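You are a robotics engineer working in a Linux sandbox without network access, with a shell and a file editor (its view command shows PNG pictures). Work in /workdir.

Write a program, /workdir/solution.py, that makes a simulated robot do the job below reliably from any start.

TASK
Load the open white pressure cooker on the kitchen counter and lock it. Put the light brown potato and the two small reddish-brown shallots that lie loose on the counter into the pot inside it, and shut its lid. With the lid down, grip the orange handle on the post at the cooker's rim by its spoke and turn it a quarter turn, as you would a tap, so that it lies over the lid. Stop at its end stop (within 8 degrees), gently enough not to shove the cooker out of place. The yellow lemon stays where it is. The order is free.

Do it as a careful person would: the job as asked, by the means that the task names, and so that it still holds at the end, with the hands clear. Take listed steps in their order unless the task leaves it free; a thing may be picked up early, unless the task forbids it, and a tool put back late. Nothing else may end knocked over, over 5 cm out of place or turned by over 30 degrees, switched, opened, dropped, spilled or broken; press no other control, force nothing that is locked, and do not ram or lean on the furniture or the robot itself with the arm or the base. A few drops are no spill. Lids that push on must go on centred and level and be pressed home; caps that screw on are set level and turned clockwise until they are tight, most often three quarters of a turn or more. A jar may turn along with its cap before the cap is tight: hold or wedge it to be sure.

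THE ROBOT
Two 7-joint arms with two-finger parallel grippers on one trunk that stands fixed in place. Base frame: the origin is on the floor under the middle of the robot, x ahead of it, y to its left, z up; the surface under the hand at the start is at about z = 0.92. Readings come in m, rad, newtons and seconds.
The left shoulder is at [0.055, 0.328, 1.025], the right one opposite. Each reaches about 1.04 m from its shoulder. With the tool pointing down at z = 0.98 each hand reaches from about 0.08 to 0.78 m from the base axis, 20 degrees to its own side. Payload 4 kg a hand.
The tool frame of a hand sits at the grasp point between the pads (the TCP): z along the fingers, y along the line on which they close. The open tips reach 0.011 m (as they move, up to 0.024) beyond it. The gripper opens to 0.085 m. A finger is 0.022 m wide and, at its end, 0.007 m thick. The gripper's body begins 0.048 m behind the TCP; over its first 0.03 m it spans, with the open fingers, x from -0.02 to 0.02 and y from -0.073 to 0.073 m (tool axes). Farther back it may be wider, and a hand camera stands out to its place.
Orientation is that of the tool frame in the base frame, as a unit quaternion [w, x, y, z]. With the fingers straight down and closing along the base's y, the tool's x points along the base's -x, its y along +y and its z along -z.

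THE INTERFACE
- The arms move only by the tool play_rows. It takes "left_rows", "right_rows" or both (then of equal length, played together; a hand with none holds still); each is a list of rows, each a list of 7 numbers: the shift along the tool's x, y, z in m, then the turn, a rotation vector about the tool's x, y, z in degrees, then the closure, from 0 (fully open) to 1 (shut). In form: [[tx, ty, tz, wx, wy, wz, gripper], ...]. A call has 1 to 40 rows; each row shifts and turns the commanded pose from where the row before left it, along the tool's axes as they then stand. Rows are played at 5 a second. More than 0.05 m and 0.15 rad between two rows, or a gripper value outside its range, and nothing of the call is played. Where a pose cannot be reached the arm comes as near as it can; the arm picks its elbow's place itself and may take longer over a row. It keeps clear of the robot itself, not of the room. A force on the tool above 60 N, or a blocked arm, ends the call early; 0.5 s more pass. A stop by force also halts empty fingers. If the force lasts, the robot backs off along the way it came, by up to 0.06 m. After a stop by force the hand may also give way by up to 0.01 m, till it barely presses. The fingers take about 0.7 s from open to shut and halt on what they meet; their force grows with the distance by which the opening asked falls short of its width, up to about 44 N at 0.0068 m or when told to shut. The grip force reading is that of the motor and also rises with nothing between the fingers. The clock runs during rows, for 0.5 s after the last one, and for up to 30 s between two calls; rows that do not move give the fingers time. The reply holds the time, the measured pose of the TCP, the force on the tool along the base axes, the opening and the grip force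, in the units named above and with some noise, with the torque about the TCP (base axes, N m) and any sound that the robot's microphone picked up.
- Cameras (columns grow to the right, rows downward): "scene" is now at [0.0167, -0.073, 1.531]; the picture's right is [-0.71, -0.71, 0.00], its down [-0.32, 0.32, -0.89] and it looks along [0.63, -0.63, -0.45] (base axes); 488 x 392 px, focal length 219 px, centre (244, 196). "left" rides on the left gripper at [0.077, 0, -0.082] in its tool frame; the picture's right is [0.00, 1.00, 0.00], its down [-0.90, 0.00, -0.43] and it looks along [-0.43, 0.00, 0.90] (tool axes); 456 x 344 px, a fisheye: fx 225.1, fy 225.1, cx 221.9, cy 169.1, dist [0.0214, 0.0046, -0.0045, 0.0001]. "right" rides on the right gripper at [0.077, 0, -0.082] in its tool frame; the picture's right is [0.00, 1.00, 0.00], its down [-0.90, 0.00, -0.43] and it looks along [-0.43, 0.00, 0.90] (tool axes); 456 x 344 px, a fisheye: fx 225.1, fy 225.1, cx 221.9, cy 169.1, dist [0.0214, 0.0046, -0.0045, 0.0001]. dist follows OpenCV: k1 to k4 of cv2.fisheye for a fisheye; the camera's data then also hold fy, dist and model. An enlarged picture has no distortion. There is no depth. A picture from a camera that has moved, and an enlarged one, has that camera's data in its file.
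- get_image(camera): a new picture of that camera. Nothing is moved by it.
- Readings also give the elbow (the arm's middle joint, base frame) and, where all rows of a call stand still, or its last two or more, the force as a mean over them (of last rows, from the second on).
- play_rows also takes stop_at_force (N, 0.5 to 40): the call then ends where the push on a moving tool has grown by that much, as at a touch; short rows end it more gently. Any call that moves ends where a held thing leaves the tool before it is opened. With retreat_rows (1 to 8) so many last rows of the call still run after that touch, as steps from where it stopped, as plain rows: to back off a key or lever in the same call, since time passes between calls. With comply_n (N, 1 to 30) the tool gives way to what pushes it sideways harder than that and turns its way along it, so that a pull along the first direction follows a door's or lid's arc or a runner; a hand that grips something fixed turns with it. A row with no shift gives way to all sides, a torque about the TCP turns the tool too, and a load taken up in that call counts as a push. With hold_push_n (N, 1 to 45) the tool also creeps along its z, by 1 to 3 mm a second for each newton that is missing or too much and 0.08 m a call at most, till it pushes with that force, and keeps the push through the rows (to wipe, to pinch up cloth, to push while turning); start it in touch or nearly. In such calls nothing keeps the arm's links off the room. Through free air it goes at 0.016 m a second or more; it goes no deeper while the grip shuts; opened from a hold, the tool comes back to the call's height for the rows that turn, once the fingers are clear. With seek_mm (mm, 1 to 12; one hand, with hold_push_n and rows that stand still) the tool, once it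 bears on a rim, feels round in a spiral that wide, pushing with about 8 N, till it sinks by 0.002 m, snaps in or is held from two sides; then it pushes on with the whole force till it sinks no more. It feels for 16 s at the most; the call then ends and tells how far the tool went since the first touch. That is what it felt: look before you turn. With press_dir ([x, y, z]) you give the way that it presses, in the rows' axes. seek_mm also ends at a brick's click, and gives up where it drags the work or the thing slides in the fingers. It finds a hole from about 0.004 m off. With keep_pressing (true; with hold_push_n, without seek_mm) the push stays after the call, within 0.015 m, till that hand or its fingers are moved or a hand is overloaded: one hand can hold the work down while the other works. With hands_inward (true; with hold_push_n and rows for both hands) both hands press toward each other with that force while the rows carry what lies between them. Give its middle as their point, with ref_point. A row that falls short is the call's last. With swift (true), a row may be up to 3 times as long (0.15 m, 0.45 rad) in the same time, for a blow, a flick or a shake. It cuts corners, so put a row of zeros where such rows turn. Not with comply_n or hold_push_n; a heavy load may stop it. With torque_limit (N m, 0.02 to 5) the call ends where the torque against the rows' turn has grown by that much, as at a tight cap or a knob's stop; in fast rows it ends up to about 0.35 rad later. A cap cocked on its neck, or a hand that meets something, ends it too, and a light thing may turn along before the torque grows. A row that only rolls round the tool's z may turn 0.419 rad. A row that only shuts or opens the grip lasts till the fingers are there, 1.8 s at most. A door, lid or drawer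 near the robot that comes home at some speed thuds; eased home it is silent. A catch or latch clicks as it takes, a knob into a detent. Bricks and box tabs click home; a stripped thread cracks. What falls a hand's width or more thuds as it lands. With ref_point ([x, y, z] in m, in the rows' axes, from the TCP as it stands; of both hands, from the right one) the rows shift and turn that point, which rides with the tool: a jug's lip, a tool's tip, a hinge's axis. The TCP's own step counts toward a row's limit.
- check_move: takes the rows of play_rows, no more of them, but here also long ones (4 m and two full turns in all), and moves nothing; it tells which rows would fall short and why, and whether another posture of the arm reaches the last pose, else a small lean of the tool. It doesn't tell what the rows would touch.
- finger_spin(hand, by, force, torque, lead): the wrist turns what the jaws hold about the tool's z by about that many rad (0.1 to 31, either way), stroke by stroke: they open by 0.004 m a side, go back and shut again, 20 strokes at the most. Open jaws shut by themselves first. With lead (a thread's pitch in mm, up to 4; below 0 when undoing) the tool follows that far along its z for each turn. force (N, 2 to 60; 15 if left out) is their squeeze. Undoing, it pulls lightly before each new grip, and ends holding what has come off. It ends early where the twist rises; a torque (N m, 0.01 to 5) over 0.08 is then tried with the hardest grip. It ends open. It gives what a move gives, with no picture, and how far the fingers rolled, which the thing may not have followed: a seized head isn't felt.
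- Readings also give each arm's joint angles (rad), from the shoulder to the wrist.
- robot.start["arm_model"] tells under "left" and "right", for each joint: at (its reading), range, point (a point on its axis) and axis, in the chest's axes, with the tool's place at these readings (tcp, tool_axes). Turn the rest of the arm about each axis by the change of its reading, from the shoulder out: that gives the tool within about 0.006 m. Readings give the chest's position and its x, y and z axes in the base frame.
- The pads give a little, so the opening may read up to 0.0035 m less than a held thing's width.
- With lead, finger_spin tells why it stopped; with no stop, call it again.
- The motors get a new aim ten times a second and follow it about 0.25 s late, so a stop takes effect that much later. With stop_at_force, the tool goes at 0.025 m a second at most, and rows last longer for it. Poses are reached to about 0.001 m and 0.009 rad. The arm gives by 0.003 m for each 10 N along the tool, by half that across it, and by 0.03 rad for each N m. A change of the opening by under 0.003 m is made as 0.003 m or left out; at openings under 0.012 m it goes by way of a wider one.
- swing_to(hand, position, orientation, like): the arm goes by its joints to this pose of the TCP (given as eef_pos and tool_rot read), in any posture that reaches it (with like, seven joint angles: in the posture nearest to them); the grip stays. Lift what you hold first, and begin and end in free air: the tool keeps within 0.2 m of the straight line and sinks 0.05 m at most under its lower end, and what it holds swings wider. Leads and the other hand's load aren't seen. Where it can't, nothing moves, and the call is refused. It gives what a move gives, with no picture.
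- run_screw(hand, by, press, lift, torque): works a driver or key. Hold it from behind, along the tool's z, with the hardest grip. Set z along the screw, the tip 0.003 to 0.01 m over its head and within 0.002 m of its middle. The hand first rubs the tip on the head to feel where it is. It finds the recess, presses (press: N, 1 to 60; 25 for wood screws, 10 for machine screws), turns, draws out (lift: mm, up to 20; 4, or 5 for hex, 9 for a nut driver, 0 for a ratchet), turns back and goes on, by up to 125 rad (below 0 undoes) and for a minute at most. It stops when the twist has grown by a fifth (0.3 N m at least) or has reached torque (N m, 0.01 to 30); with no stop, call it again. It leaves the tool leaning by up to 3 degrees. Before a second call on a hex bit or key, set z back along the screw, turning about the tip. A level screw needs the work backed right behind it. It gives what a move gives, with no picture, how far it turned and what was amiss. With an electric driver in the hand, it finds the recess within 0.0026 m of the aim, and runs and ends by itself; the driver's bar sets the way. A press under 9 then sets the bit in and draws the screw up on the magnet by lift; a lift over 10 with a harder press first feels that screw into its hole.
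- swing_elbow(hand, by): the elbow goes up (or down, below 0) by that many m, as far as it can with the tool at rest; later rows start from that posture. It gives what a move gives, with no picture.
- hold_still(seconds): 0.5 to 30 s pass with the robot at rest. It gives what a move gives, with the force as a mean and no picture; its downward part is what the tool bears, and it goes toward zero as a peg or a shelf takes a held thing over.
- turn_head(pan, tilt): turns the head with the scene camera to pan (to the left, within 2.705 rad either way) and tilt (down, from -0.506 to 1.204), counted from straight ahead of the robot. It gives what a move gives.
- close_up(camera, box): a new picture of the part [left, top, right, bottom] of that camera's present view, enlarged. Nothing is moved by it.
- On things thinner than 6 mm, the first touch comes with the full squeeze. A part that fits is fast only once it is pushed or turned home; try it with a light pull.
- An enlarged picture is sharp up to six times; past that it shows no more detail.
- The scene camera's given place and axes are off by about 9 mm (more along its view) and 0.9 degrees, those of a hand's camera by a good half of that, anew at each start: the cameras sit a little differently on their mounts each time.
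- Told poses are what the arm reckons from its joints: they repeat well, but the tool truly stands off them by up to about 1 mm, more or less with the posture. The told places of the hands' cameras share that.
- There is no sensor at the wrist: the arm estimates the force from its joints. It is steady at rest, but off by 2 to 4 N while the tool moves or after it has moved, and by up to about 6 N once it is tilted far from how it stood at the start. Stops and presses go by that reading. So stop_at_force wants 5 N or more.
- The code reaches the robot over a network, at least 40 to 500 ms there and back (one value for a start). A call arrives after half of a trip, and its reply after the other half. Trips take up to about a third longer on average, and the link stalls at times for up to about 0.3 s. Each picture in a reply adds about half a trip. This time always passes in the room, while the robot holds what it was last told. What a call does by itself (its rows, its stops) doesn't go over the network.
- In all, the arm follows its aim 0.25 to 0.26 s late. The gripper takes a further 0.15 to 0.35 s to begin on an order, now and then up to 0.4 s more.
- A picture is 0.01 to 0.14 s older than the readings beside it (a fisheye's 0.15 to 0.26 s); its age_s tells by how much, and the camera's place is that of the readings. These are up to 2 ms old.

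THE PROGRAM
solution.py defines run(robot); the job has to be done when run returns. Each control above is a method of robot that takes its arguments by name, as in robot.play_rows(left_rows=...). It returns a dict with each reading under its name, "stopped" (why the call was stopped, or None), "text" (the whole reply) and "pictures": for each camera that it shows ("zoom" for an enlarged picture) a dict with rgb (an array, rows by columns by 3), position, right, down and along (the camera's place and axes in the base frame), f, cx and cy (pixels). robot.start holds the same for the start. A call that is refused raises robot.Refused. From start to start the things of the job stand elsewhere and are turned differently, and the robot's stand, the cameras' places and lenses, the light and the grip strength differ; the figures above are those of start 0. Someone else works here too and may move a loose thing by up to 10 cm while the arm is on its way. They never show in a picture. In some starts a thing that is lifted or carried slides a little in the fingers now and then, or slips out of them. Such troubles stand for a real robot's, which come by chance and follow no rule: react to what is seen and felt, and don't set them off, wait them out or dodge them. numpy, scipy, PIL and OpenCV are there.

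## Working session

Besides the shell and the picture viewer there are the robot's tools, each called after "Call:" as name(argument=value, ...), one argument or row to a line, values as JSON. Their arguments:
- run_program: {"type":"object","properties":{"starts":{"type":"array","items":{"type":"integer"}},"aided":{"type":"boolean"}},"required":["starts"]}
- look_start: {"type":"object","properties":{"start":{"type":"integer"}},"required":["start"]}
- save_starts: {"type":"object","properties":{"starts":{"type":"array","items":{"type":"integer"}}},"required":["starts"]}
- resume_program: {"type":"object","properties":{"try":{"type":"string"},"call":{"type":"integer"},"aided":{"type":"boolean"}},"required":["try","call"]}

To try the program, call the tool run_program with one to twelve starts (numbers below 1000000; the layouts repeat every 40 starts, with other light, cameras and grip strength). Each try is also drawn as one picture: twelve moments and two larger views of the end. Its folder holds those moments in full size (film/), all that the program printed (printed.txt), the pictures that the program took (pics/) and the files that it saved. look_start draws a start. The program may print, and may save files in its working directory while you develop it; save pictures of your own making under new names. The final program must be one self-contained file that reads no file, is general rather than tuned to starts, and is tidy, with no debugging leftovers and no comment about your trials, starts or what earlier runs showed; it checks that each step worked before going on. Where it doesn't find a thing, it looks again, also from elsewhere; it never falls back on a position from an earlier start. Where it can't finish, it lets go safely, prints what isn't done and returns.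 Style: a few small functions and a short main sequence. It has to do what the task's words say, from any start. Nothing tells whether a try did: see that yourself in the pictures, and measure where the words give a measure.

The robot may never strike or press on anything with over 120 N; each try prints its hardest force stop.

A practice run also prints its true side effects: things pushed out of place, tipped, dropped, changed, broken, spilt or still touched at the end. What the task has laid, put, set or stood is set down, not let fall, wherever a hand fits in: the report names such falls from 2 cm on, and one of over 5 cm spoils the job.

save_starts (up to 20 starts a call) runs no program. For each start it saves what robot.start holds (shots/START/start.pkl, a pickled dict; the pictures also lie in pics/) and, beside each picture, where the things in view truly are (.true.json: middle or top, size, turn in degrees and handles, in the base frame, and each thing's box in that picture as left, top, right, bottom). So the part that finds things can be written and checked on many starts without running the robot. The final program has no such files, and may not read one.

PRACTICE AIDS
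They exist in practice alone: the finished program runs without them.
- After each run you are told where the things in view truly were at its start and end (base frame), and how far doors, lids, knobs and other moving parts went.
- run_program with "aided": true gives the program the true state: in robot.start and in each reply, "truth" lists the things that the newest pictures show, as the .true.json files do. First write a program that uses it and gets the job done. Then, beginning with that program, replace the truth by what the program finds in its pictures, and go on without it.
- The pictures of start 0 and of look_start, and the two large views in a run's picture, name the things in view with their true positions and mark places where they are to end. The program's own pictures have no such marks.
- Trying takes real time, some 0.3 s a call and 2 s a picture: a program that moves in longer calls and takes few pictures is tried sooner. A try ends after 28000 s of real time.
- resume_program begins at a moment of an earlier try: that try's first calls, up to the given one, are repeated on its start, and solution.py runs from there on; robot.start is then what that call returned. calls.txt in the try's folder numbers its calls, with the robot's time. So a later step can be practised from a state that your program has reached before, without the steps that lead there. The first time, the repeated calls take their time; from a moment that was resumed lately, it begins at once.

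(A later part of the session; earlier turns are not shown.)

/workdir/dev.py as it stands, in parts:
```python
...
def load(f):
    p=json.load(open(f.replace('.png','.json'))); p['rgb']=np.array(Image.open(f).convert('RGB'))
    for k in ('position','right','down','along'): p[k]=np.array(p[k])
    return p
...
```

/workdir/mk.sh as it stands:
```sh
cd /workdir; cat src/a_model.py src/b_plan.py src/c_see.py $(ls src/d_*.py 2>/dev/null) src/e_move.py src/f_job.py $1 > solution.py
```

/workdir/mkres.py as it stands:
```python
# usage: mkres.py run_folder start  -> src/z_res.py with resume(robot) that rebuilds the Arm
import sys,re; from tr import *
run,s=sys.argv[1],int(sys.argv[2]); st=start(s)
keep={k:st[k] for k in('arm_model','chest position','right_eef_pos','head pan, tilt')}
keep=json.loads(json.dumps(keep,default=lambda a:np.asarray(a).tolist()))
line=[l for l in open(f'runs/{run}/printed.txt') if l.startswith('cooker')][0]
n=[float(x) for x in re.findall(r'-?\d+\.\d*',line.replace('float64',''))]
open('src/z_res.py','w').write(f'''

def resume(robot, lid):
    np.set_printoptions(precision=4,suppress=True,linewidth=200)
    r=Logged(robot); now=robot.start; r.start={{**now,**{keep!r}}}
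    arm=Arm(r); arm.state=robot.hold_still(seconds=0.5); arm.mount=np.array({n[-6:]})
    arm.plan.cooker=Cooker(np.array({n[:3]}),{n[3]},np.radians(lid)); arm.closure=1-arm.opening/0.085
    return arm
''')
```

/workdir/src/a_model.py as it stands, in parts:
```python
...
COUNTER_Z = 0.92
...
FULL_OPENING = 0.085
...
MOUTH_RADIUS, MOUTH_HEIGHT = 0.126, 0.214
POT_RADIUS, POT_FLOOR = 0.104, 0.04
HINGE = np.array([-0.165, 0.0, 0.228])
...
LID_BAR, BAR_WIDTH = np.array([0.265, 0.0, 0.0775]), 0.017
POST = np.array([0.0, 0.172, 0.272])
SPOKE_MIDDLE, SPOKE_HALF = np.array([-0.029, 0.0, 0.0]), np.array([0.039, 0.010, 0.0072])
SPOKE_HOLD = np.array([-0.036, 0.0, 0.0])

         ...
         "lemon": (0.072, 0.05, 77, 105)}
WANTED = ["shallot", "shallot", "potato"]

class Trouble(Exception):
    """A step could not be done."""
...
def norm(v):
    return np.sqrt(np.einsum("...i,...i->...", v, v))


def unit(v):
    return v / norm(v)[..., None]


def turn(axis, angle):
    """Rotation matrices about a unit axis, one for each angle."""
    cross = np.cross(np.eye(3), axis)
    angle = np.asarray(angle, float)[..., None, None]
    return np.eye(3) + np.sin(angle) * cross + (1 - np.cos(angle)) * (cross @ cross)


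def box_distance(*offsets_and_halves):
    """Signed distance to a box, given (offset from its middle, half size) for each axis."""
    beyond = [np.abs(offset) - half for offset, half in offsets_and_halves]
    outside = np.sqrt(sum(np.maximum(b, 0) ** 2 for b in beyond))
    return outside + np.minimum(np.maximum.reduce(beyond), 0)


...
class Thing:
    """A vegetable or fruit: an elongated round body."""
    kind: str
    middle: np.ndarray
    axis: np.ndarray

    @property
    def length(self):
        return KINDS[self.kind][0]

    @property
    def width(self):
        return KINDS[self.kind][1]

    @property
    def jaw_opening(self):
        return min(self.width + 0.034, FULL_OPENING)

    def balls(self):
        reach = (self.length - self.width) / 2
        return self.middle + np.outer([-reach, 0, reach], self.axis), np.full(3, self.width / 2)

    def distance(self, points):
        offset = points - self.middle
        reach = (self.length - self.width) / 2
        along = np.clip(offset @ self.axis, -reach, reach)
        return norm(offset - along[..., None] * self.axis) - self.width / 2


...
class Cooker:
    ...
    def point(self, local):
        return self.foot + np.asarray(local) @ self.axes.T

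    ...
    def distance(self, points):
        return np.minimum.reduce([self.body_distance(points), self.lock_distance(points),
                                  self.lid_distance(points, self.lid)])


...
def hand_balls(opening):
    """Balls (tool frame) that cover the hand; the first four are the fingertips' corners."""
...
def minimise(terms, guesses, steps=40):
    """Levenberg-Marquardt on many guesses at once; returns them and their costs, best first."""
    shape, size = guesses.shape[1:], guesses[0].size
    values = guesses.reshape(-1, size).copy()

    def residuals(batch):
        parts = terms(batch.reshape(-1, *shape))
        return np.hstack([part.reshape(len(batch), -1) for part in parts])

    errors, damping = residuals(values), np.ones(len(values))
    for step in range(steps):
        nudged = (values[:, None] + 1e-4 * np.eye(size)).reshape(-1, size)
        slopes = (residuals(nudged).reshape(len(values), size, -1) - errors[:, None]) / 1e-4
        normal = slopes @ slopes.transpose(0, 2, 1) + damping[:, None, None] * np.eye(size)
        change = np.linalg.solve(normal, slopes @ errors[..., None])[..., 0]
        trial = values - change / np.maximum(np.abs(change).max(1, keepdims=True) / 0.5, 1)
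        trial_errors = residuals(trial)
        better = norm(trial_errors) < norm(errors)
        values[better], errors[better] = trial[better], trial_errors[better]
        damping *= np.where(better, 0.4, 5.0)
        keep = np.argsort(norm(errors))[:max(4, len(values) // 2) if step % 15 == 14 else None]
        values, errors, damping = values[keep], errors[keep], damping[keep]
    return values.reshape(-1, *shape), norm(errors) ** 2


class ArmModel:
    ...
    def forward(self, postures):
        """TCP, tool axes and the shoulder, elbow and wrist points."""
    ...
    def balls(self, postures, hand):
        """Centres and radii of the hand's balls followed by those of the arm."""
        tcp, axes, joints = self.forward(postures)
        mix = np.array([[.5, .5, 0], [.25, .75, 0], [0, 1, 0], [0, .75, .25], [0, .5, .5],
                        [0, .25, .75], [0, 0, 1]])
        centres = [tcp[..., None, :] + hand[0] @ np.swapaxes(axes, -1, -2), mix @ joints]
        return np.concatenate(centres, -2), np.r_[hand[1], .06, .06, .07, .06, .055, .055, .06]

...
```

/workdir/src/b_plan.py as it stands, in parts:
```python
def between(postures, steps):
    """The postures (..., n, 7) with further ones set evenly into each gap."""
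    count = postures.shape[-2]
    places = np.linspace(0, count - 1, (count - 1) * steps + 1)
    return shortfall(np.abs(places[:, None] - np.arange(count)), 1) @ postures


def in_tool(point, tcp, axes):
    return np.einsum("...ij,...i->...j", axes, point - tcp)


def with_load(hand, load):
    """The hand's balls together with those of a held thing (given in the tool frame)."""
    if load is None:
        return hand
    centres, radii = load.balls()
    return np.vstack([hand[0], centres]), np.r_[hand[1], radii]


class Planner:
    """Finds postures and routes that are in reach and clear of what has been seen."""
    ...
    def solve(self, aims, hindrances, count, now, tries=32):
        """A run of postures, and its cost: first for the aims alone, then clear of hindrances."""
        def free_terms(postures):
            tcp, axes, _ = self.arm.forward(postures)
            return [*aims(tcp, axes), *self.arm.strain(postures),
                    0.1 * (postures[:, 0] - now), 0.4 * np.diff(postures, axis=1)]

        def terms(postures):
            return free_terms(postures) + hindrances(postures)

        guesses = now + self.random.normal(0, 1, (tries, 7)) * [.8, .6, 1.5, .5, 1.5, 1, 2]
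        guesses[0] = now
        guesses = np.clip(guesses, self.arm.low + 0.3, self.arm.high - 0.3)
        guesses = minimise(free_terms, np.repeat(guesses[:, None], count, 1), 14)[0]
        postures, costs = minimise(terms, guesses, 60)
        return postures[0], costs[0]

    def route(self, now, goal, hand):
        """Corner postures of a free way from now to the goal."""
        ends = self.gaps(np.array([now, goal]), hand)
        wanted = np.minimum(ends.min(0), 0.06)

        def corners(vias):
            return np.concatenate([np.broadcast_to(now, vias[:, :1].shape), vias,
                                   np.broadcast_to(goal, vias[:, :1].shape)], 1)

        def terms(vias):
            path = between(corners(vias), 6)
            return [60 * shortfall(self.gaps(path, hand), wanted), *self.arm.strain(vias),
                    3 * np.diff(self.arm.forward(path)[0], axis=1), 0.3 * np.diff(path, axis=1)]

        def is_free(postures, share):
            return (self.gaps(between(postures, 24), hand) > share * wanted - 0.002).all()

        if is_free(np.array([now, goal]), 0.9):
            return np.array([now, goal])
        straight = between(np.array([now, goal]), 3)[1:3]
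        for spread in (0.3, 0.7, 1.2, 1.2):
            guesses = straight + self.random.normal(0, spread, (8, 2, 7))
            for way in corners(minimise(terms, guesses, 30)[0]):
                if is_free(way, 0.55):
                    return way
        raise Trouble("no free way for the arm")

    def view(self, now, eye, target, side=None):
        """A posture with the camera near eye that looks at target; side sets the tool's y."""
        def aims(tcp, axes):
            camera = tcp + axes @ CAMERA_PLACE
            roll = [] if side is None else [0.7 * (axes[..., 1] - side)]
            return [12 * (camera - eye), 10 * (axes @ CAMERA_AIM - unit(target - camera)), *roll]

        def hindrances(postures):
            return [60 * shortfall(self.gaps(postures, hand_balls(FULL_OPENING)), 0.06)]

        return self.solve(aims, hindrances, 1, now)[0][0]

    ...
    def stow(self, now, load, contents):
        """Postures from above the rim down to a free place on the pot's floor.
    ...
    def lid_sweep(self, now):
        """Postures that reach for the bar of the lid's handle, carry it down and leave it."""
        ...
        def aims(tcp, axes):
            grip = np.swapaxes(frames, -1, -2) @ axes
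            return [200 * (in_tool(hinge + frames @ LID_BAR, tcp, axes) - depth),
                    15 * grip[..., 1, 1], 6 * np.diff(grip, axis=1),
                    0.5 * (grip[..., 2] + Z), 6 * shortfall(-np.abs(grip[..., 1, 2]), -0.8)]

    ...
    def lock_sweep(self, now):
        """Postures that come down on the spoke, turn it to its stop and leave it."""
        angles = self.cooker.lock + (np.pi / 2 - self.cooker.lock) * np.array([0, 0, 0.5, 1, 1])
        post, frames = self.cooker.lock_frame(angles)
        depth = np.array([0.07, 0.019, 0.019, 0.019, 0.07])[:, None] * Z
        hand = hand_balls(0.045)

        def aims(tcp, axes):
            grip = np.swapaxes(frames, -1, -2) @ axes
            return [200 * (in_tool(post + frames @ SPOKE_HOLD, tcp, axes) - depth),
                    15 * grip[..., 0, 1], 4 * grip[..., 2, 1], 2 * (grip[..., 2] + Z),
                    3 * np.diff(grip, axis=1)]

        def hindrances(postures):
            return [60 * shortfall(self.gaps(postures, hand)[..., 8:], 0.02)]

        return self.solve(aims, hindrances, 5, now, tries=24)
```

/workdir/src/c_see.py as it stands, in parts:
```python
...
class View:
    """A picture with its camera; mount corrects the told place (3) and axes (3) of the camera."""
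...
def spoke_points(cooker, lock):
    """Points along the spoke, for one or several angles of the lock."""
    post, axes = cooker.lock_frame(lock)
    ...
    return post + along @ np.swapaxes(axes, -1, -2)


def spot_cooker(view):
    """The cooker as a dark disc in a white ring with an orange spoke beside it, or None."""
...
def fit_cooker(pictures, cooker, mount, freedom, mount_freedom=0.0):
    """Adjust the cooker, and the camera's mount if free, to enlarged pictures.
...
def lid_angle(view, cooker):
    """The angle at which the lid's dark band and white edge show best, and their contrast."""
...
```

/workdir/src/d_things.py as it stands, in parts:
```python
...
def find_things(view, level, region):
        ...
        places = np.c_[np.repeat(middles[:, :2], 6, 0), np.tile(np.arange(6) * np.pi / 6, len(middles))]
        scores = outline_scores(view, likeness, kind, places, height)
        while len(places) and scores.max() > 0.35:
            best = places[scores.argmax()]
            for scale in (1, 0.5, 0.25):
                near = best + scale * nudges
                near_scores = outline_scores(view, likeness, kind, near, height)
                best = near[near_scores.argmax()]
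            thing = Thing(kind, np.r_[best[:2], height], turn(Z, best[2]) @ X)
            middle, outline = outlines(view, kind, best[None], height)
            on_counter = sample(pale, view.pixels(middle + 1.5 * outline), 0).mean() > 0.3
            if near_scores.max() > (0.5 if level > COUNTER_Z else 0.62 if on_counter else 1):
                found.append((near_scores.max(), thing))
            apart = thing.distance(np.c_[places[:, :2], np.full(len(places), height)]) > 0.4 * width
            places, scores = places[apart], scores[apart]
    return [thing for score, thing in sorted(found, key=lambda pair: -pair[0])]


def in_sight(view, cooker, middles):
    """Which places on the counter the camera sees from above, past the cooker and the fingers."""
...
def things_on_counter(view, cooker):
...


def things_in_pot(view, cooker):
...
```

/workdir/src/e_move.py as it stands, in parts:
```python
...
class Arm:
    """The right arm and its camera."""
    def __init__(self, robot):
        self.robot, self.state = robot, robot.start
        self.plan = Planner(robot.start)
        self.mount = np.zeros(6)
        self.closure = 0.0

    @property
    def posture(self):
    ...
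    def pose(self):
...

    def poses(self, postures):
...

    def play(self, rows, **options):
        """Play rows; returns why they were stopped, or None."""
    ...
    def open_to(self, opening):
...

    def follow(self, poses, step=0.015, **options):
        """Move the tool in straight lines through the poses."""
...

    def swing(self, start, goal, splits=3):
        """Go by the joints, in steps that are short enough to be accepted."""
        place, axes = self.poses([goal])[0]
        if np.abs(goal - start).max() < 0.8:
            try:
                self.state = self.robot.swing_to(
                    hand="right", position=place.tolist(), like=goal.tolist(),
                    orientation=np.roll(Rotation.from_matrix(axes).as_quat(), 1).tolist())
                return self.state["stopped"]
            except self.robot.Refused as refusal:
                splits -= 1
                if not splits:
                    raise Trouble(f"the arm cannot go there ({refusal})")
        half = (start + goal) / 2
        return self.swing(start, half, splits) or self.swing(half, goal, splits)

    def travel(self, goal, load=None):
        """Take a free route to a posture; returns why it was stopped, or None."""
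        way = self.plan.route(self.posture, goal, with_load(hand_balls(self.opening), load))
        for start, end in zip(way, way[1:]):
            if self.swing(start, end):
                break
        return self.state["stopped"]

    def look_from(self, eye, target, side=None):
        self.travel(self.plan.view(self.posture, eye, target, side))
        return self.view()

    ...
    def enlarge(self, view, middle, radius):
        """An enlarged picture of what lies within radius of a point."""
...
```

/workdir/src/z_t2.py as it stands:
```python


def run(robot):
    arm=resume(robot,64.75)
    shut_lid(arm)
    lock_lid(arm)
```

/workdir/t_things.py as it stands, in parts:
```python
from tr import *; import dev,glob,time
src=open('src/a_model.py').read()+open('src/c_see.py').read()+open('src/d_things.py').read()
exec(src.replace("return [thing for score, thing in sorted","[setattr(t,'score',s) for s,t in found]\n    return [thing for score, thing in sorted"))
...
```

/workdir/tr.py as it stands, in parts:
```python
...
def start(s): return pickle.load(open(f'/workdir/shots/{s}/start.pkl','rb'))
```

View /workdir/runs/011_start0/film.png

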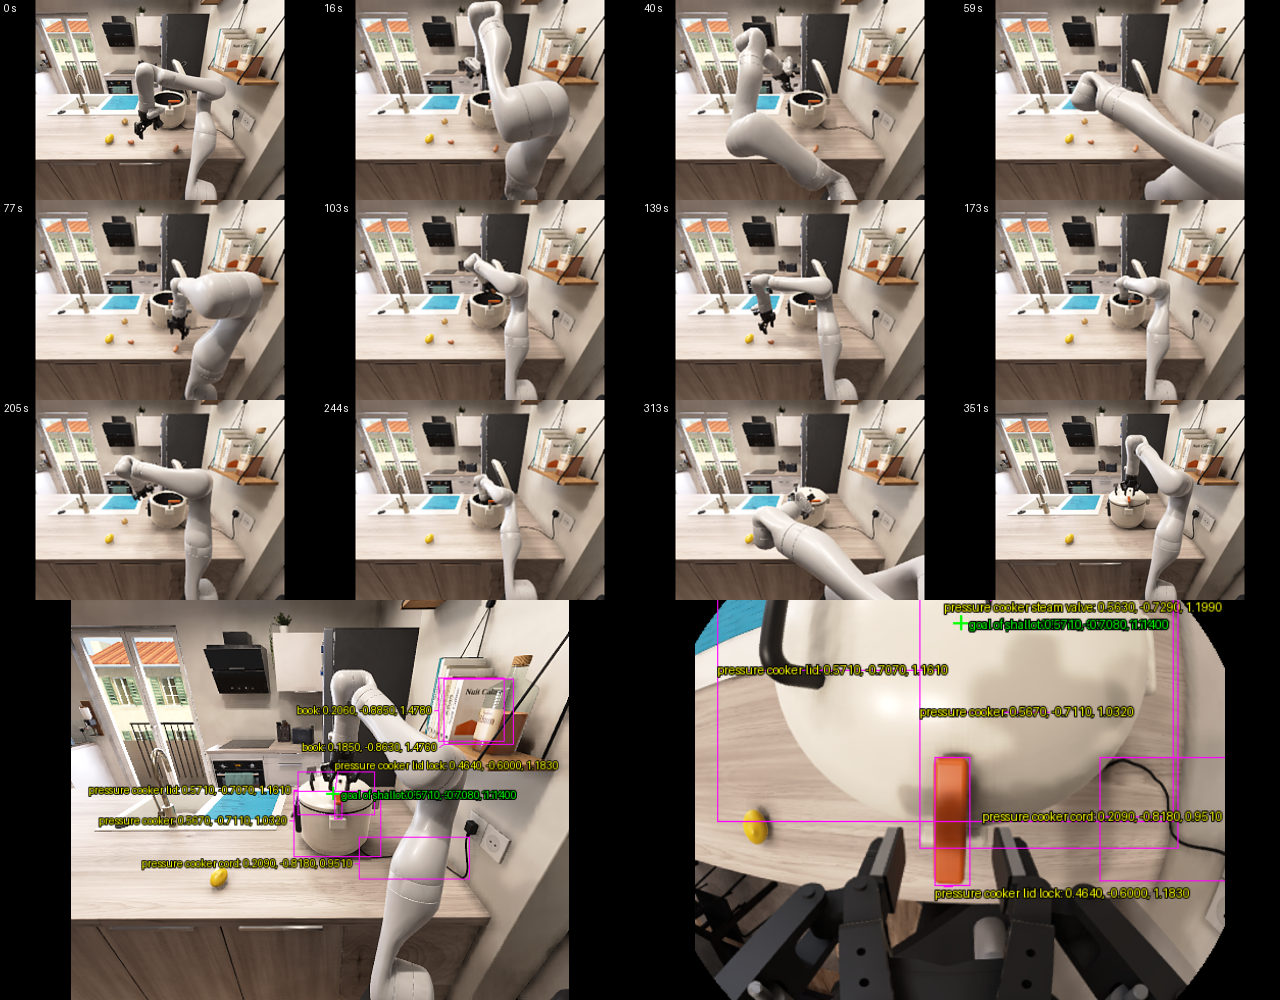

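```bash
cd /workdir; python3 - <<'E'
p='src/a_model.py'; s=open(p).read()
s=s.replace('WANTED = ["shallot", "shallot", "potato"]','WANTED = {"shallot": 2, "potato": 1}')
s=s.replace('''    axis: np.ndarray

''','''    axis: np.ndarray
    score: float = 0.0

''',1)
s=s.replace("SPOKE_HOLD = np.array([-0.036, 0.0, 0.0])","SPOKE_HOLD, LOCKED = np.array([-0.04, 0.0, 0.0]), np.pi / 2")
s=s.replace('''def box_distance(''','''def orbit(pose, pivot, axis, angle, step):
    """Poses of the tool as it turns with a part about that part's axis."""
    turns = turn(axis, np.linspace(0, angle, 2 + int(abs(angle) / step))[1:])
    return [(pivot + rotation @ (pose[0] - pivot), rotation @ pose[1]) for rotation in turns]


def box_distance(''',1)
open(p,'w').write(s)

p='src/b_plan.py'; s=open(p).read()
s=s.replace("(np.pi / 2 - self.cooker.lock)","(LOCKED - self.cooker.lock)")
s=s.replace("15 * grip[..., 1, 1], 6 * np.diff(grip, axis=1),","15 * grip[..., 1, 1], 15 * np.diff(grip, axis=1),")
s=s.replace("                    3 * np.diff(grip, axis=1)]","                    15 * np.diff(grip, axis=1)]")
open(p,'w').write(s)

p='src/d_things.py'; s=open(p).read()
s=s.replace("turn(Z, best[2]) @ X)","turn(Z, best[2]) @ X, near_scores.max())")
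s=s.replace("if near_scores.max() > (0.5 if level > COUNTER_Z else 0.62 if on_counter else 1):\n                found.append((near_scores.max(), thing))","if thing.score > (0.5 if level > COUNTER_Z else 0.62 if on_counter else 1):\n                found.append(thing)")
s=s.replace("return [thing for score, thing in sorted(found, key=lambda pair: -pair[0])]","return found")
open(p,'w').write(s)

p='src/e_move.py'; s=open(p).read()
s=s.replace("        self.closure = 0.0\n","        self.closure = 0.0\n        self.load = self.lift_posture = None\n",1)
a=s.index("    def travel("); b=s.index("    def look_from(")
s=s[:a]+'''    def travel(self, goal):
        """Take a free route to a posture, and a new one where it is stopped on the way."""
        for _ in range(3):
            hand = with_load(hand_balls(max(self.opening, 0.02)), self.load)
            way = self.plan.route(self.posture, goal, hand)
            if not any(self.swing(start, end) for start, end in zip(way, way[1:])):
                return
        raise Trouble(f"the arm is hindered ({self.state['stopped']})")

    def has_load(self):
        """Whether the load is still between the fingers; one that is gone is forgotten."""
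        if self.load is not None and not 0.6 * self.load.width < self.opening < 0.9 * self.load.length:
            self.load = None
        return self.load is not None

    def back_off(self, opening, distance=0.07):
        self.open_to(opening)
        self.load = None
        place, axes = self.pose
        self.follow([(place - distance * axes[:, 2], axes)])

'''+s[b:]
open(p,'w').write(s)
E
cat > src/f_job.py <<'E'


# ---------------------------------------------------------------- finding the cooker and the things

def find_cooker(arm):
    """Look round from above the hand's starting place until the cooker shows."""
    home, heading = np.array(arm.robot.start["right_eef_pos"]), arm.robot.start["head pan, tilt"][0]
    for rise, aside in [(0.25, 0), (0.32, 0.5), (0.32, -0.4), (0.4, 0), (0.25, 1.0)]:
        target = turn(Z, heading + aside) @ (0.9 * X) + (COUNTER_Z + MOUTH_HEIGHT) * Z
        cooker = spot_cooker(arm.look_from(home + rise * Z + 0.05 * Y, target))
        if cooker is not None:
            return cooker
    raise Trouble("the cooker was not found")


def measure_lid(arm):
    """Look at the lid from the side and note its angle."""
    cooker = arm.plan.cooker
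    middle = cooker.point((-0.04 * cooker.lid, 0, 0.23 + 0.09 * cooker.lid))
    for x, y, rise in [(0.08, 0.4, 0.1), (0.2, 0.35, 0.06), (-0.02, 0.42, 0.14)]:
        view = arm.look_from(middle + cooker.axes @ (x, y, rise), middle)
        angle, contrast = lid_angle(View(arm.enlarge(view, middle, 0.22), arm.mount), cooker)
        if contrast > 0.35:
            cooker.lid = angle if angle > np.radians(3) else 0.0
            return
    raise Trouble("the lid was not seen")


def measure_cooker(arm):
    """Fix the open cooker's place and the camera's mount from several sides."""
    for _ in range(3):
        cooker = arm.plan.cooker = find_cooker(arm)
        cooker.lid = np.radians(60)
        mouth = cooker.point(MOUTH_HEIGHT * Z + 0.03 * Y)
        pictures = []
        for eye, side in [((0.05, 0.36, 0.5), X), ((0.2, 0.2, 0.45), Z),
                          ((0.1, 0.24, 0.42), -X), ((0.08, 0.28, 0.5), -Z)]:
            view = arm.look_from(cooker.point(eye), mouth, cooker.axes @ side)
            pictures.append(arm.enlarge(view, mouth, 0.19))
        fitted, mount, fits = fit_cooker(pictures, cooker, arm.mount, [0.02, 0.02, 0.001, 0.1, 0], 1)
        if fits:
            arm.plan.cooker, arm.mount = fitted, mount
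            return measure_lid(arm)
    raise Trouble("the cooker could not be measured")


def cooker_in_place(arm, picture):
    """Whether the cooker's mouth shows where it should; if not, the cooker is measured anew."""
    fitted, _, fits = fit_cooker([picture], arm.plan.cooker, arm.mount, [0.02, 0.02, 0, 0, 0])
    if fits and norm(fitted.foot - arm.plan.cooker.foot) < 0.006:
        return True
    measure_cooker(arm)
    return False


def note_things(arm, view):
    """Bring the list of things on the counter up to date; returns those in this view."""
    plan = arm.plan
    seen = things_on_counter(view, plan.cooker)
    unseen = [old for old in plan.things if not in_sight(view, plan.cooker, old.middle[None])]
    plan.things = seen + [old for old in unseen if all(new.distance(old.middle) > 0 for new in seen)]
    return seen


def of_kind(things, kind):
    return [thing for thing in things if thing.kind == kind]


def search(arm, numbers):
    """Look over the counter until so many things of each kind are known; tells if they are."""
    def enough():
        return all(len(of_kind(arm.plan.things, kind)) >= number for kind, number in numbers.items())

    for x, y in [(0.1, 0.3), (0.42, 0.18), (-0.18, 0.28), (0.4, -0.12), (0.25, 0.3), (0.6, 0.25)]:
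        if enough():
            break
        target = arm.plan.cooker.point((x, y, 0))
        note_things(arm, arm.look_from(target + 0.42 * Z - 0.06 * unit(target * [1, 1, 0]), target))
    return enough()


def look_into_pot(arm, attempt):
    """What lies in the pot, seen from another side at each attempt."""
    while True:
        cooker = arm.plan.cooker
        eye = cooker.point((0.02, 0.02, 0.42)) + turn(Z, 2.0 * attempt) @ (0.02 * Y)
        view = arm.look_from(eye, cooker.point(POT_FLOOR * Z))
        zoom = arm.enlarge(view, cooker.point(MOUTH_HEIGHT * Z), 0.17)
        if cooker_in_place(arm, zoom):
            return things_in_pot(View(zoom, arm.mount), cooker)


# ---------------------------------------------------------------- the job

def pick(arm, thing):
    """Grip a thing and lift it, if a close look still shows it there; tells if it is held."""
    postures = arm.plan.grasp(arm.posture, thing)
    arm.open_to(thing.jaw_opening)
    arm.travel(postures[0])
    seen = [new for new in of_kind(note_things(arm, arm.view()), thing.kind)
            if norm(new.middle - thing.middle) < 0.012 and abs(new.axis @ thing.axis) > 0.94]
    if not seen:
        return False
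    hover, grip, lifted = [(place + seen[0].middle - thing.middle, axes)
                           for place, axes in arm.poses(postures)]
    arm.follow([hover])
    if not arm.follow([grip], stop_at_force=8):
        arm.open_to(0)
        arm.load = Thing(thing.kind, in_tool(seen[0].middle, *grip), seen[0].axis @ grip[1])
        if arm.has_load():
            arm.plan.things = [other for other in arm.plan.things if other is not seen[0]]
            arm.follow([lifted], step=0.01)
            arm.lift_posture = arm.posture
    if not arm.has_load():
        arm.back_off(thing.jaw_opening)
        note_things(arm, arm.view())
    return arm.has_load()


def put(arm, contents):
    """Carry the load into the pot and let go of it once it rests there."""
    for _ in range(3):
        postures = arm.plan.stow(arm.posture, arm.load, contents)
        arm.travel(postures[0])
        if arm.has_load() and cooker_in_place(arm, arm.view().picture):
            way = arm.poses(between(postures, 3))
            place, axes = way[-1]
            if not arm.follow(way[1:-2], stop_at_force=12):
                arm.follow([way[-2], (place - 0.015 * Z, axes)], stop_at_force=6)
            if arm.pose[0][2] < place[2] + 0.035:
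                arm.open_to(arm.opening + 0.018)
                arm.load = None
            arm.follow([pose for pose in way[::-1] if pose[0][2] > arm.pose[0][2]], step=0.012)
        if not arm.has_load():
            return
    raise Trouble(f"the {arm.load.kind} does not go into the pot")


def load_pot(arm):
    measure_cooker(arm)
    search(arm, {**WANTED, "lemon": 1})
    contents = []
    for kind, number in WANTED.items():
        for attempt in range(10):
            if search(arm, {kind: 1}):
                if not pick(arm, max(of_kind(arm.plan.things, kind), key=lambda thing: thing.score)):
                    continue
                put(arm, contents)
            contents = look_into_pot(arm, attempt)
            if len(of_kind(contents, kind)) >= number:
                break
        else:
            raise Trouble(f"a {kind} is still missing")


def take_hold(arm, pose, width):
    """Move onto a handle and grip it; tells whether something of its width is held."""
    if arm.follow([pose], stop_at_force=8):
        return False
    arm.open_to(0)
    return abs(arm.opening - width) < 0.006


def shut_lid(arm):
    for _ in range(3):
        cooker = arm.plan.cooker
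        postures = arm.plan.lid_sweep(arm.posture)
        arm.open_to(0.045)
        arm.travel(postures[0])
        if take_hold(arm, arm.poses(postures)[1], BAR_WIDTH):
            hinge, axis, last = cooker.point(HINGE), cooker.axes @ Y, min(cooker.lid, 0.07)
            if not arm.follow(orbit(arm.pose, hinge, axis, cooker.lid - last, 0.03)):
                arm.follow(orbit(arm.pose, hinge, axis, last + 0.03, 0.01), stop_at_force=8)
                cooker.lid = 0.0
        arm.back_off(0.045)
        measure_lid(arm)
        if not cooker.lid:
            return
    raise Trouble("the lid stays open")


def measure_lock(arm, freedom):
    cooker = arm.plan.cooker
    zoom = arm.enlarge(arm.view(), spoke_points(cooker, cooker.lock).mean(0), 0.07)
    fitted, _, fits = fit_cooker([zoom], cooker, arm.mount, freedom)
    if fits:
        arm.plan.cooker = fitted
    return fits


def lock_lid(arm):
    for _ in range(3):
        arm.open_to(0.045)
        arm.travel(arm.plan.lock_sweep(arm.posture)[0])
        measure_lock(arm, [0.01, 0.01, 0, 0.05, 0])
        cooker = arm.plan.cooker
        hover, grip = arm.poses(arm.plan.lock_sweep(arm.posture))[:2]
        arm.follow([hover])
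        if take_hold(arm, grip, 2 * SPOKE_HALF[1]):
            post = cooker.point(POST)
            if not arm.follow(orbit(arm.pose, post, Z, LOCKED - cooker.lock - 0.12, 0.05)):
                arm.follow(orbit(arm.pose, post, Z, 0.16, 0.01), torque_limit=0.4)
                cooker.lock = LOCKED
        arm.back_off(0.045)
        if measure_lock(arm, [0.01, 0.01, 0, 0, 0.3]) and arm.plan.cooker.lock > LOCKED - np.radians(5):
            return
    raise Trouble("the handle does not reach its stop")
E
python3 - <<'E'
p='/workdir/src/b_plan.py'; s=open(p).read()
s=s.replace('"""A run of postures, and its cost: first','"""A run of postures, sought first')
s=s.replace("        postures, costs = minimise(terms, guesses, 60)\n        return postures[0], costs[0]","        return minimise(terms, guesses, 60)[0]")
s=s.replace("guesses = minimise(free_terms, np.repeat(guesses[:, None], count, 1), 14)[0]","guesses = minimise(free_terms, np.repeat(guesses[:, None], count, 1), 14)")
s=s.replace("corners(minimise(terms, guesses, 30)[0])","corners(minimise(terms, guesses, 30))")
s=s.replace("return self.solve(aims, hindrances, 1, now)[0][0]","return self.solve(aims, hindrances, 1, now)[0]")
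open(p,'w').write(s)
p='/workdir/src/a_model.py'; s=open(p).read()
s=s.replace("returns them and their costs, best first","returns the best of them, in order")
s=s.replace("return values.reshape(-1, *shape), norm(errors) ** 2","return values.reshape(-1, *shape)")
open(p,'w').write(s)
E
cat > src/z_dev.py <<'E'


import functools, time
LOG = open('log.txt', 'w', buffering=1)
def log(*a): print(*a, file=LOG)
def show(x):
    if isinstance(x, Thing): return f"{x.kind[:3]}({x.middle[0]:.3f},{x.middle[1]:.3f},{np.degrees(np.arctan2(x.axis[1], x.axis[0])):.0f};{x.score:.2f})"
    if isinstance(x, Cooker): return f"C({x.foot[0]:.4f},{x.foot[1]:.4f},{x.foot[2]:.4f},yaw {np.degrees(x.yaw):.2f},lid {np.degrees(x.lid):.2f},lock {np.degrees(x.lock):.2f})"
    if isinstance(x, (list, tuple)): return ' '.join(map(show, x))
    return f"{x:.3f}" if isinstance(x, float) else str(x)
def traced(f):
    def g(*a, **k):
        r = f(*a, **k); log(f.__name__, '->', show(r)); return r
    return g
for _n in 'fit_cooker lid_angle things_on_counter things_in_pot pick take_hold spot_cooker'.split(): globals()[_n] = traced(globals()[_n])
_grasp = Planner.grasp
def grasp(self, now, t):
    Q = _grasp(self, now, t); tcp, ax, j = self.arm.forward(Q[1]); ce, ra = self.arm.balls(between(Q, 2), hand_balls(t.jaw_opening))
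    log('grasp', show(t), 'yaw %.0f roll %.0f tilt %.0f' % tuple(np.degrees([np.arcsin(ax[:, 1] @ t.axis), np.arcsin(ax[2, 1]), np.arccos(-ax[2, 2])])), (in_tool(t.middle, tcp, ax) * 1000).round(), 'gap %.3f' % (self.cooker.distance(ce) - ra).min(), Q[1].round(2)); return Q
Planner.grasp = grasp
class Logged:
    def __init__(self, robot):
        self.robot, self.start, self.Refused, self.n = robot, robot.start, robot.Refused, 0
        np.set_printoptions(precision=4, suppress=True, linewidth=200)
    def __getattr__(self, name):
        def call(**kw):
            r = getattr(self.robot, name)(**kw); self.n += 1
            snd = [l for l in r['text'].split('\n') if 'sound' in l or 'heard' in l]
            if name == 'play_rows' or r['stopped'] or snd:
                o = {k: v for k, v in kw.items() if k not in ('right_rows', 'position', 'like', 'orientation', 'hand')}
                log(f"#{self.n} t{r['clock']:.0f} {name[:5]} n{len(kw.get('right_rows', []))} {o or ''} p{np.array(r['right_eef_pos'])} F{np.array(r['right_ft_force']).round()} T{np.array(r['right_torque']).round(1)} w{r['right_grip_width']:.4f}", (r['stopped'] or '')[:90], *snd)
            return r
        return call
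E
python3 - <<'E'
p='/workdir/mkres.py'; s=open(p).read()
a=s.index("line=[l"); b=s.index("open('src/z_res")
s=s[:a]+'''import os
if os.path.exists(f'runs/{run}/log.txt'):
    line=[l for l in open(f'runs/{run}/log.txt') if l.startswith('fit_cooker')][0]
    n=[float(x) for x in re.findall(r'-?\\d+\\.\\d*',line)]; n[3]=n[3]*3.14159265/180
else:
    line=[l for l in open(f'runs/{run}/printed.txt') if l.startswith('cooker')][0]
    n=[float(x) for x in re.findall(r'-?\\d+\\.\\d*',line.replace('float64',''))]
'''+s[b:]
open(p,'w').write(s)
E
python3 mkres.py 010_start0 0; sh mk.sh "src/z_dev.py src/z_res.py src/z_t2.py"; python3 -c "import solution"
```

```text
(no output)
```

Call:
resume_program(
  try="010_start0",
  call=115,
)

```text
start 0: the program crashed; ended at 415 s after 73 calls; force stops 0; side effects: none; picture: runs/012_start0/film.png
truly, at the start (base frame, m): potato middle [0.79, -0.401, 0.942], turned 164.0 degrees; cooker pot middle [0.566, -0.707, 1.041], turned 135.0 degrees; shallot middle [0.302, -0.493, 0.934], turned 102.0 degrees; shallot middle [0.56, -0.318, 0.934], turned -165.0 degrees; pressure cooker lid middle [0.491, -0.782, 1.304], turned to 64.9 degrees (shut 0.0, open 85.0); pressure cooker lid lock middle [0.429, -0.6, 1.183], turned to 0.0 degrees (shut 0.0, open 90.0); lemon middle [0.686, -0.224, 0.944]; pressure cooker middle [0.563, -0.71, 1.032], turned 135.0 degrees
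truly, at the end (base frame, m): pressure cooker lid middle [0.566, -0.706, 1.161], turned to -0.0 degrees (shut 0.0, open 85.0); pressure cooker lid lock middle [0.457, -0.602, 1.183], turned to 82.9 degrees (shut 0.0, open 90.0); pressure cooker steam valve middle [0.559, -0.728, 1.199], slid to 0.0 (shut 0.0, open 0.02); pressure cooker middle [0.563, -0.71, 1.032], turned 135.0 degrees; book middle [0.185, -0.863, 1.476], turned 135.0 degrees; book middle [0.206, -0.885, 1.478], turned 135.0 degrees; book middle [0.225, -0.904, 1.481], turned 135.0 degrees; rum bottle middle [0.106, -0.778, 1.496], turned 135.0 degrees; book middle [0.241, -0.92, 1.491], turned 135.0 degrees; book middle [0.256, -0.935, 1.496], turned 135.0 degrees
truly, parts that move: pressure cooker lid turns from 0 (shut) to 85 (open) degrees: 64.9 at the start, -0 to 64.9 on the way, -0 at the end; pressure cooker lid lock turns from 0 (shut) to 90 (open) degrees: 0 at the start, 0 to 82.9 on the way, 82.9 at the end; pressure cooker steam valve slides from 0 (shut) to 20 (open) mm: 0 at the start, 0 to 0 on the way, 0 at the end; pressure cooker programme dial turns from 0 (shut) to 210 (open) degrees: 0 at the start, 0 to 0 on the way, 0 at the end
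Traceback (most recent call last):
  File "solution.py", line 1022, in run
    lock_lid(arm)
    ~~~~~~~~^^^^^
  File "solution.py", line 975, in lock_lid
    raise Trouble("the handle does not reach its stop")
<run_path>.Trouble: the handle does not reach its stop
```

```bash
cd /workdir; cat runs/012_start0/log.txt
```

```text
#1 t264 play_ n2  p[ 0.5428 -0.6077  1.2159] F[ 2. -1.  1.] T[0.1 0.2 0. ] w0.0455 
#8 t282 play_ n5 {'stop_at_force': 8} p[ 0.4762 -0.7905  1.4246] F[-0. -2.  2.] T[0.2 0.1 0.4] w0.0455 
#9 t284 play_ n2  p[ 0.4759 -0.7907  1.4244] F[ 0. -3.  2.] T[0.2 0.  0.3] w0.0141 
take_hold -> True
#10 t292 play_ n36  p[ 0.6304 -0.6359  1.2496] F[ 1. -7.  2.] T[ 0.1  0.1 -0.1] w0.0141 
#11 t295 play_ n11 {'stop_at_force': 8} p[ 0.6355 -0.6309  1.2279] F[ 2. -8.  7.] T[ 0.5 -0.   0. ] w0.0141 
#12 t297 play_ n2  p[ 0.6355 -0.6309  1.228 ] F[ 1. -1.  3.] T[ 0.3 -0.   0.1] w0.0451 
#13 t299 play_ n5  p[ 0.6204 -0.566   1.2537] F[ 2. -2.  4.] T[ 0.5  0.  -0.1] w0.0451 
lid_angle -> -0.004 0.555
#21 t313 play_ n2  p[ 0.3946 -0.4587  1.2832] F[ 1. -1.  1.] T[ 0.  -0.   0.2] w0.0451 
fit_cooker -> C(0.5670,-0.7057,0.9203,yaw 45.64,lid 0.00,lock 0.00) [ 0.0014  0.0023 -0.0024  0.0034  0.0046 -0.0001] True
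#33 t343 play_ n1  p[ 0.4146 -0.601   1.2602] F[ 1.  0. -0.] T[-0.1  0.1  0. ] w0.0451 
#34 t346 play_ n4 {'stop_at_force': 8} p[ 0.416  -0.6102  1.2107] F[ 1. -1.  0.] T[0.2 0.3 0.1] w0.0451 
#35 t348 play_ n2  p[ 0.4156 -0.6107  1.2108] F[ 3. -2.  0.] T[0.3 0.5 0. ] w0.0216 
take_hold -> True
#36 t354 play_ n30  p[ 0.4648 -0.6166  1.211 ] F[ 1. -4. -1.] T[-0.4  0.5 -0.7] w0.0211 
#37 t356 play_ n17 {'torque_limit': 0.4} p[ 0.4651 -0.6162  1.2111] F[ 1. -2.  1.] T[-0.2  0.4 -0.3] w0.0209 stopped in row 5 (right hand): the torque grew by the amount asked; the commanded pose is 
#38 t358 play_ n2  p[ 0.465  -0.6163  1.2111] F[ 0. -1.  1.] T[-0.1  0.1  0. ] w0.0455 
#39 t359 play_ n5  p[ 0.4516 -0.6132  1.2801] F[ 0. -1. -1.] T[-0.   0.   0.2] w0.0455 
fit_cooker -> C(0.5684,-0.7055,0.9203,yaw 45.64,lid 0.00,lock 82.43) [ 0.0014  0.0023 -0.0024  0.0034  0.0046 -0.0001] True
#43 t363 play_ n2  p[ 0.4517 -0.613   1.2797] F[ 0. -1. -0.] T[-0.1  0.   0.2] w0.0451 
fit_cooker -> C(0.5677,-0.7065,0.9203,yaw 45.33,lid 0.00,lock 82.43) [ 0.0014  0.0023 -0.0024  0.0034  0.0046 -0.0001] True
#48 t376 play_ n1  p[ 0.4587 -0.606   1.2607] F[-0.  0.  0.] T[-0.2  0.1  0.2] w0.0455 
#49 t379 play_ n4 {'stop_at_force': 8} p[ 0.4675 -0.6137  1.2103] F[-0. -2.  0.] T[0.1 0.  0.1] w0.0451 
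#50 t381 play_ n2  p[ 0.4661 -0.6149  1.2108] F[-2. -3.  2.] T[0.2 0.5 0.1] w0.0200 
take_hold -> True
#51 t381 play_ n1  p[ 0.4661 -0.6149  1.2108] F[-2. -2.  0.] T[-0.4 -0.  -0.3] w0.0200 
#52 t383 play_ n17 {'torque_limit': 0.4} p[ 0.4663 -0.6148  1.2108] F[-1. -2.  2.] T[0.4 0.3 0. ] w0.0200 stopped in row 4 (right hand): the torque grew by the amount asked; the commanded pose is 
#53 t384 play_ n2  p[ 0.4663 -0.6148  1.2108] F[ 0. -1.  0.] T[0.1 0.  0.1] w0.0455 
#54 t386 play_ n5  p[ 0.4574 -0.6032  1.2782] F[-0. -0. -0.] T[-0.1 -0.1 -0.1] w0.0455 
fit_cooker -> C(0.5679,-0.7064,0.9203,yaw 45.33,lid 0.00,lock 82.49) [ 0.0014  0.0023 -0.0024  0.0034  0.0046 -0.0001] True
#58 t389 play_ n2  p[ 0.457  -0.6031  1.2784] F[-0. -0. -0.] T[-0.1 -0.1 -0.1] w0.0455 
fit_cooker -> C(0.5679,-0.7063,0.9203,yaw 45.34,lid 0.00,lock 82.49) [ 0.0014  0.0023 -0.0024  0.0034  0.0046 -0.0001] True
#63 t404 play_ n1  p[ 0.4593 -0.606   1.2606] F[ 0. -1.  0.] T[-0.   0.  -0.1] w0.0455 
#64 t407 play_ n4 {'stop_at_force': 8} p[ 0.4681 -0.6132  1.2109] F[ 1. -1. -0.] T[0.2 0.4 0.1] w0.0455 
#65 t408 play_ n2  p[ 0.4665 -0.6146  1.2104] F[-1. -3.  2.] T[0.3 0.8 0. ] w0.0200 
take_hold -> True
#66 t409 play_ n1  p[ 0.4666 -0.6145  1.2104] F[-0. -3.  1.] T[ 0.3  0.8 -0.2] w0.0200 
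#67 t410 play_ n17 {'torque_limit': 0.4} p[ 0.4667 -0.6145  1.2104] F[ 1. -2. -0.] T[0.1 0.2 0.2] w0.0200 stopped in row 3 (right hand): the torque grew by the amount asked; the commanded pose is 
#68 t412 play_ n2  p[ 0.4667 -0.6145  1.2104] F[ 1. -1. -0.] T[0.1 0.4 0. ] w0.0455 
#69 t414 play_ n5  p[ 0.457  -0.6031  1.2783] F[-0.  0. -0.] T[-0.1 -0.1  0.1] w0.0455 
fit_cooker -> C(0.5679,-0.7062,0.9203,yaw 45.34,lid 0.00,lock 82.51) [ 0.0014  0.0023 -0.0024  0.0034  0.0046 -0.0001] True
```

```bash
cd /workdir; python3 - <<'E'
p='src/a_model.py'; s=open(p).read()
a=s.index("def orbit("); b=s.index("def box_distance(")
open(p,'w').write(s[:a]+s[b:])
p='src/e_move.py'; s=open(p).read()
s=s.replace('''    def swing(''','''    def turn_about(self, pivot, axis, angle, step, **options):
        """Turn the tool, with the part it holds, about that part's axis."""
        count, (place, axes) = int(abs(angle) / step) + 1, self.pose
        row = np.r_[0, 0, 0, np.degrees(angle / count) * axis @ axes]
        return self.play([row] * count, ref_point=in_tool(pivot, place, axes).tolist(), **options)

    def swing(''',1)
open(p,'w').write(s)
p='src/f_job.py'; s=open(p).read()
s=s.replace("arm.follow(orbit(arm.pose, hinge, axis, cooker.lid - last, 0.03))","arm.turn_about(hinge, axis, cooker.lid - last, 0.03)")
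s=s.replace("arm.follow(orbit(arm.pose, hinge, axis, last + 0.03, 0.01), stop_at_force=8)","arm.turn_about(hinge, axis, last + 0.03, 0.01, stop_at_force=8)")
s=s.replace("arm.follow(orbit(arm.pose, post, Z, LOCKED - cooker.lock - 0.12, 0.05))","arm.turn_about(post, Z, LOCKED - cooker.lock - 0.12, 0.05)")
s=s.replace("arm.follow(orbit(arm.pose, post, Z, 0.16, 0.01), torque_limit=0.4)","arm.turn_about(post, Z, 0.16, 0.01, torque_limit=0.4)")
open(p,'w').write(s)
E
grep -n "" runs/012_start0/calls.txt | sed -n 148,154p
cat > src/z_t3.py <<'E'


def run(robot):
    arm=resume(robot,0); arm.closure=1.0
    c=Cooker(np.array([0.5670,-0.7057,0.9203]),np.radians(45.64)); post=c.point(POST); R0=arm.pose[1]; tot=0
    for d in [10,15,15,15,15,5,3,2,2,2,2,2,2,1,1,1,1,1,1]:
        arm.turn_about(post,Z,np.radians(d),0.03); tot+=d
        s=robot.hold_still(seconds=0.5); F=np.array(s['right_ft_force']); T=np.array(s['right_torque'])
        log('   cmd',tot,'meas %.1f'%np.degrees(Rotation.from_matrix(arm.pose[1]@R0.T).as_rotvec()[2]),'Tpost %.2f'%(T+np.cross(arm.pose[0]-post,F))[2],'Tz %.2f'%T[2],F.round())
    arm.back_off(0.045)
E
sh mk.sh "src/z_dev.py src/z_res.py src/z_t3.py"; python3 -c "import solution"
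```

```text
148:148 335.7 s close_up
149:149 343.2 s play_rows
150:150 345.9 s play_rows
151:151 347.5 s play_rows
152:152 354.4 s play_rows
153:153 356.3 s play_rows
154:154 357.8 s play_rows
```

Call:
resume_program(
  try="012_start0",
  call=151,
)

```text
start 0: the program ran to its end; ended at 400 s after 41 calls; force stops 0; side effects: none; picture: runs/013_start0/film.png
truly, at the start (base frame, m): potato middle [0.79, -0.401, 0.942], turned 164.0 degrees; cooker pot middle [0.566, -0.707, 1.041], turned 135.0 degrees; shallot middle [0.302, -0.493, 0.934], turned 102.0 degrees; shallot middle [0.56, -0.318, 0.934], turned -165.0 degrees; pressure cooker lid middle [0.491, -0.782, 1.304], turned to 64.9 degrees (shut 0.0, open 85.0); pressure cooker lid lock middle [0.429, -0.6, 1.183], turned to 0.0 degrees (shut 0.0, open 90.0); lemon middle [0.686, -0.224, 0.944]; pressure cooker middle [0.563, -0.71, 1.032], turned 135.0 degrees
truly, at the end (base frame, m): pressure cooker lid middle [0.566, -0.706, 1.161], turned to -0.0 degrees (shut 0.0, open 85.0); pressure cooker lid lock middle [0.459, -0.6, 1.183], turned to 90.0 degrees (shut 0.0, open 90.0); pressure cooker steam valve middle [0.559, -0.728, 1.199], slid to 0.0 (shut 0.0, open 0.02); pressure cooker middle [0.563, -0.71, 1.032], turned 135.0 degrees; book middle [0.185, -0.863, 1.476], turned 135.0 degrees; book middle [0.206, -0.885, 1.478], turned 135.0 degrees; book middle [0.225, -0.904, 1.481], turned 135.0 degrees; book middle [0.241, -0.92, 1.491], turned 135.0 degrees; rum bottle middle [0.106, -0.778, 1.496], turned 135.0 degrees; book middle [0.256, -0.935, 1.496], turned 135.0 degrees; book middle [0.271, -0.95, 1.506], turned 135.0 degrees
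truly, parts that move: pressure cooker lid turns from 0 (shut) to 85 (open) degrees: 64.9 at the start, -0 to 64.9 on the way, -0 at the end; pressure cooker lid lock turns from 0 (shut) to 90 (open) degrees: 0 at the start, 0 to 90 on the way, 90 at the end; pressure cooker steam valve slides from 0 (shut) to 20 (open) mm: 0 at the start, 0 to 0 on the way, 0 at the end
```

```bash
cd /workdir; grep -v '^#.*w0.0[0-9]* $' runs/013_start0/log.txt
```

```text
   cmd 10 meas 9.9 Tpost -0.00 Tz -0.18 [ 2. -5.  1.]
   cmd 25 meas 25.0 Tpost -0.01 Tz -0.12 [ 2. -4.  4.]
   cmd 40 meas 40.1 Tpost 0.01 Tz -0.06 [ 2. -1.  5.]
   cmd 55 meas 55.2 Tpost 0.11 Tz 0.02 [ 3. -1.  2.]
   cmd 70 meas 70.1 Tpost 0.03 Tz -0.05 [ 3. -1.  1.]
   cmd 75 meas 75.3 Tpost -0.12 Tz -0.11 [ 1. -2.  1.]
   cmd 78 meas 78.0 Tpost -0.03 Tz -0.02 [ 1. -2.  0.]
   cmd 80 meas 79.7 Tpost 0.08 Tz 0.09 [ 1. -2.  1.]
   cmd 82 meas 81.4 Tpost -0.35 Tz -0.29 [ 0. -3.  3.]
   cmd 84 meas 82.6 Tpost -0.62 Tz -0.51 [-1. -4.  2.]
   cmd 86 meas 85.1 Tpost -0.38 Tz -0.26 [-2. -4.  1.]
   cmd 88 meas 87.8 Tpost -0.05 Tz 0.05 [-2. -2.  1.]
   cmd 90 meas 90.0 Tpost -0.34 Tz -0.32 [ 0. -1.  0.]
   cmd 91 meas 90.2 Tpost -0.66 Tz -0.53 [-3. -2.  1.]
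   cmd 92 meas 90.7 Tpost -0.90 Tz -0.77 [-3. -2.  1.]
   cmd 93 meas 91.0 Tpost -1.12 Tz -0.94 [-4. -4.  2.]
   cmd 94 meas 91.5 Tpost -1.41 Tz -1.25 [-4. -2.  1.]
   cmd 95 meas 92.9 Tpost -1.56 Tz -1.35 [-6. -1.  0.]
   cmd 96 meas 93.5 Tpost -1.68 Tz -1.43 [-6. -3.  1.]
```

```bash
cd /workdir; python3 - <<'E'
p='src/f_job.py'; s=open(p).read()
a=s.index("            post = cooker.point(POST)\n"); b=s.index("                cooker.lock = LOCKED")
s=s[:a]+'''            post, last = cooker.point(POST), min(LOCKED - cooker.lock, 0.25)
            if not arm.turn_about(post, Z, LOCKED - cooker.lock - last, 0.05):
                arm.turn_about(post, Z, last + 0.035, 0.015, torque_limit=1.1)
'''+s[b:]
s+='''

def let_go(arm):
    """Set down what is held where it was taken from, open the hand and draw it back."""
    try:
        if arm.has_load():
            arm.travel(arm.lift_posture)
            place, axes = arm.pose
            arm.follow([(place - 0.09 * Z, axes)], stop_at_force=6)
        if arm.closure > 0.9:
            arm.back_off(min(arm.opening + 0.025, FULL_OPENING))
    except (Trouble, arm.robot.Refused) as trouble:
        print(f"The hand could not be cleared: {trouble}.")


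def clear_hand(arm):
    cooker = arm.plan.cooker
    arm.look_from(cooker.point((0.1, 0.36, 0.52)), cooker.point(POST))


def run(robot):
    arm = Arm(robot)
    steps = [("loading the pot", load_pot), ("shutting the lid", shut_lid),
             ("locking the lid", lock_lid), ("clearing the hand", clear_hand)]
    for done, (_, step) in enumerate(steps):
        try:
            step(arm)
        except (Trouble, robot.Refused) as trouble:
            let_go(arm)
            print(f"Not done: {', '.join(name for name, _ in steps[done:])} ({trouble}).")
            return
    print("The cooker is loaded, shut and locked.")
'''
open(p,'w').write(s)
E
cat > src/z_t1.py <<'E'
_run = run
def run(robot): _run(Logged(robot))
E
sh mk.sh "src/z_dev.py src/z_t1.py"; python3 -c "import solution"
```

```text
(no output)
```

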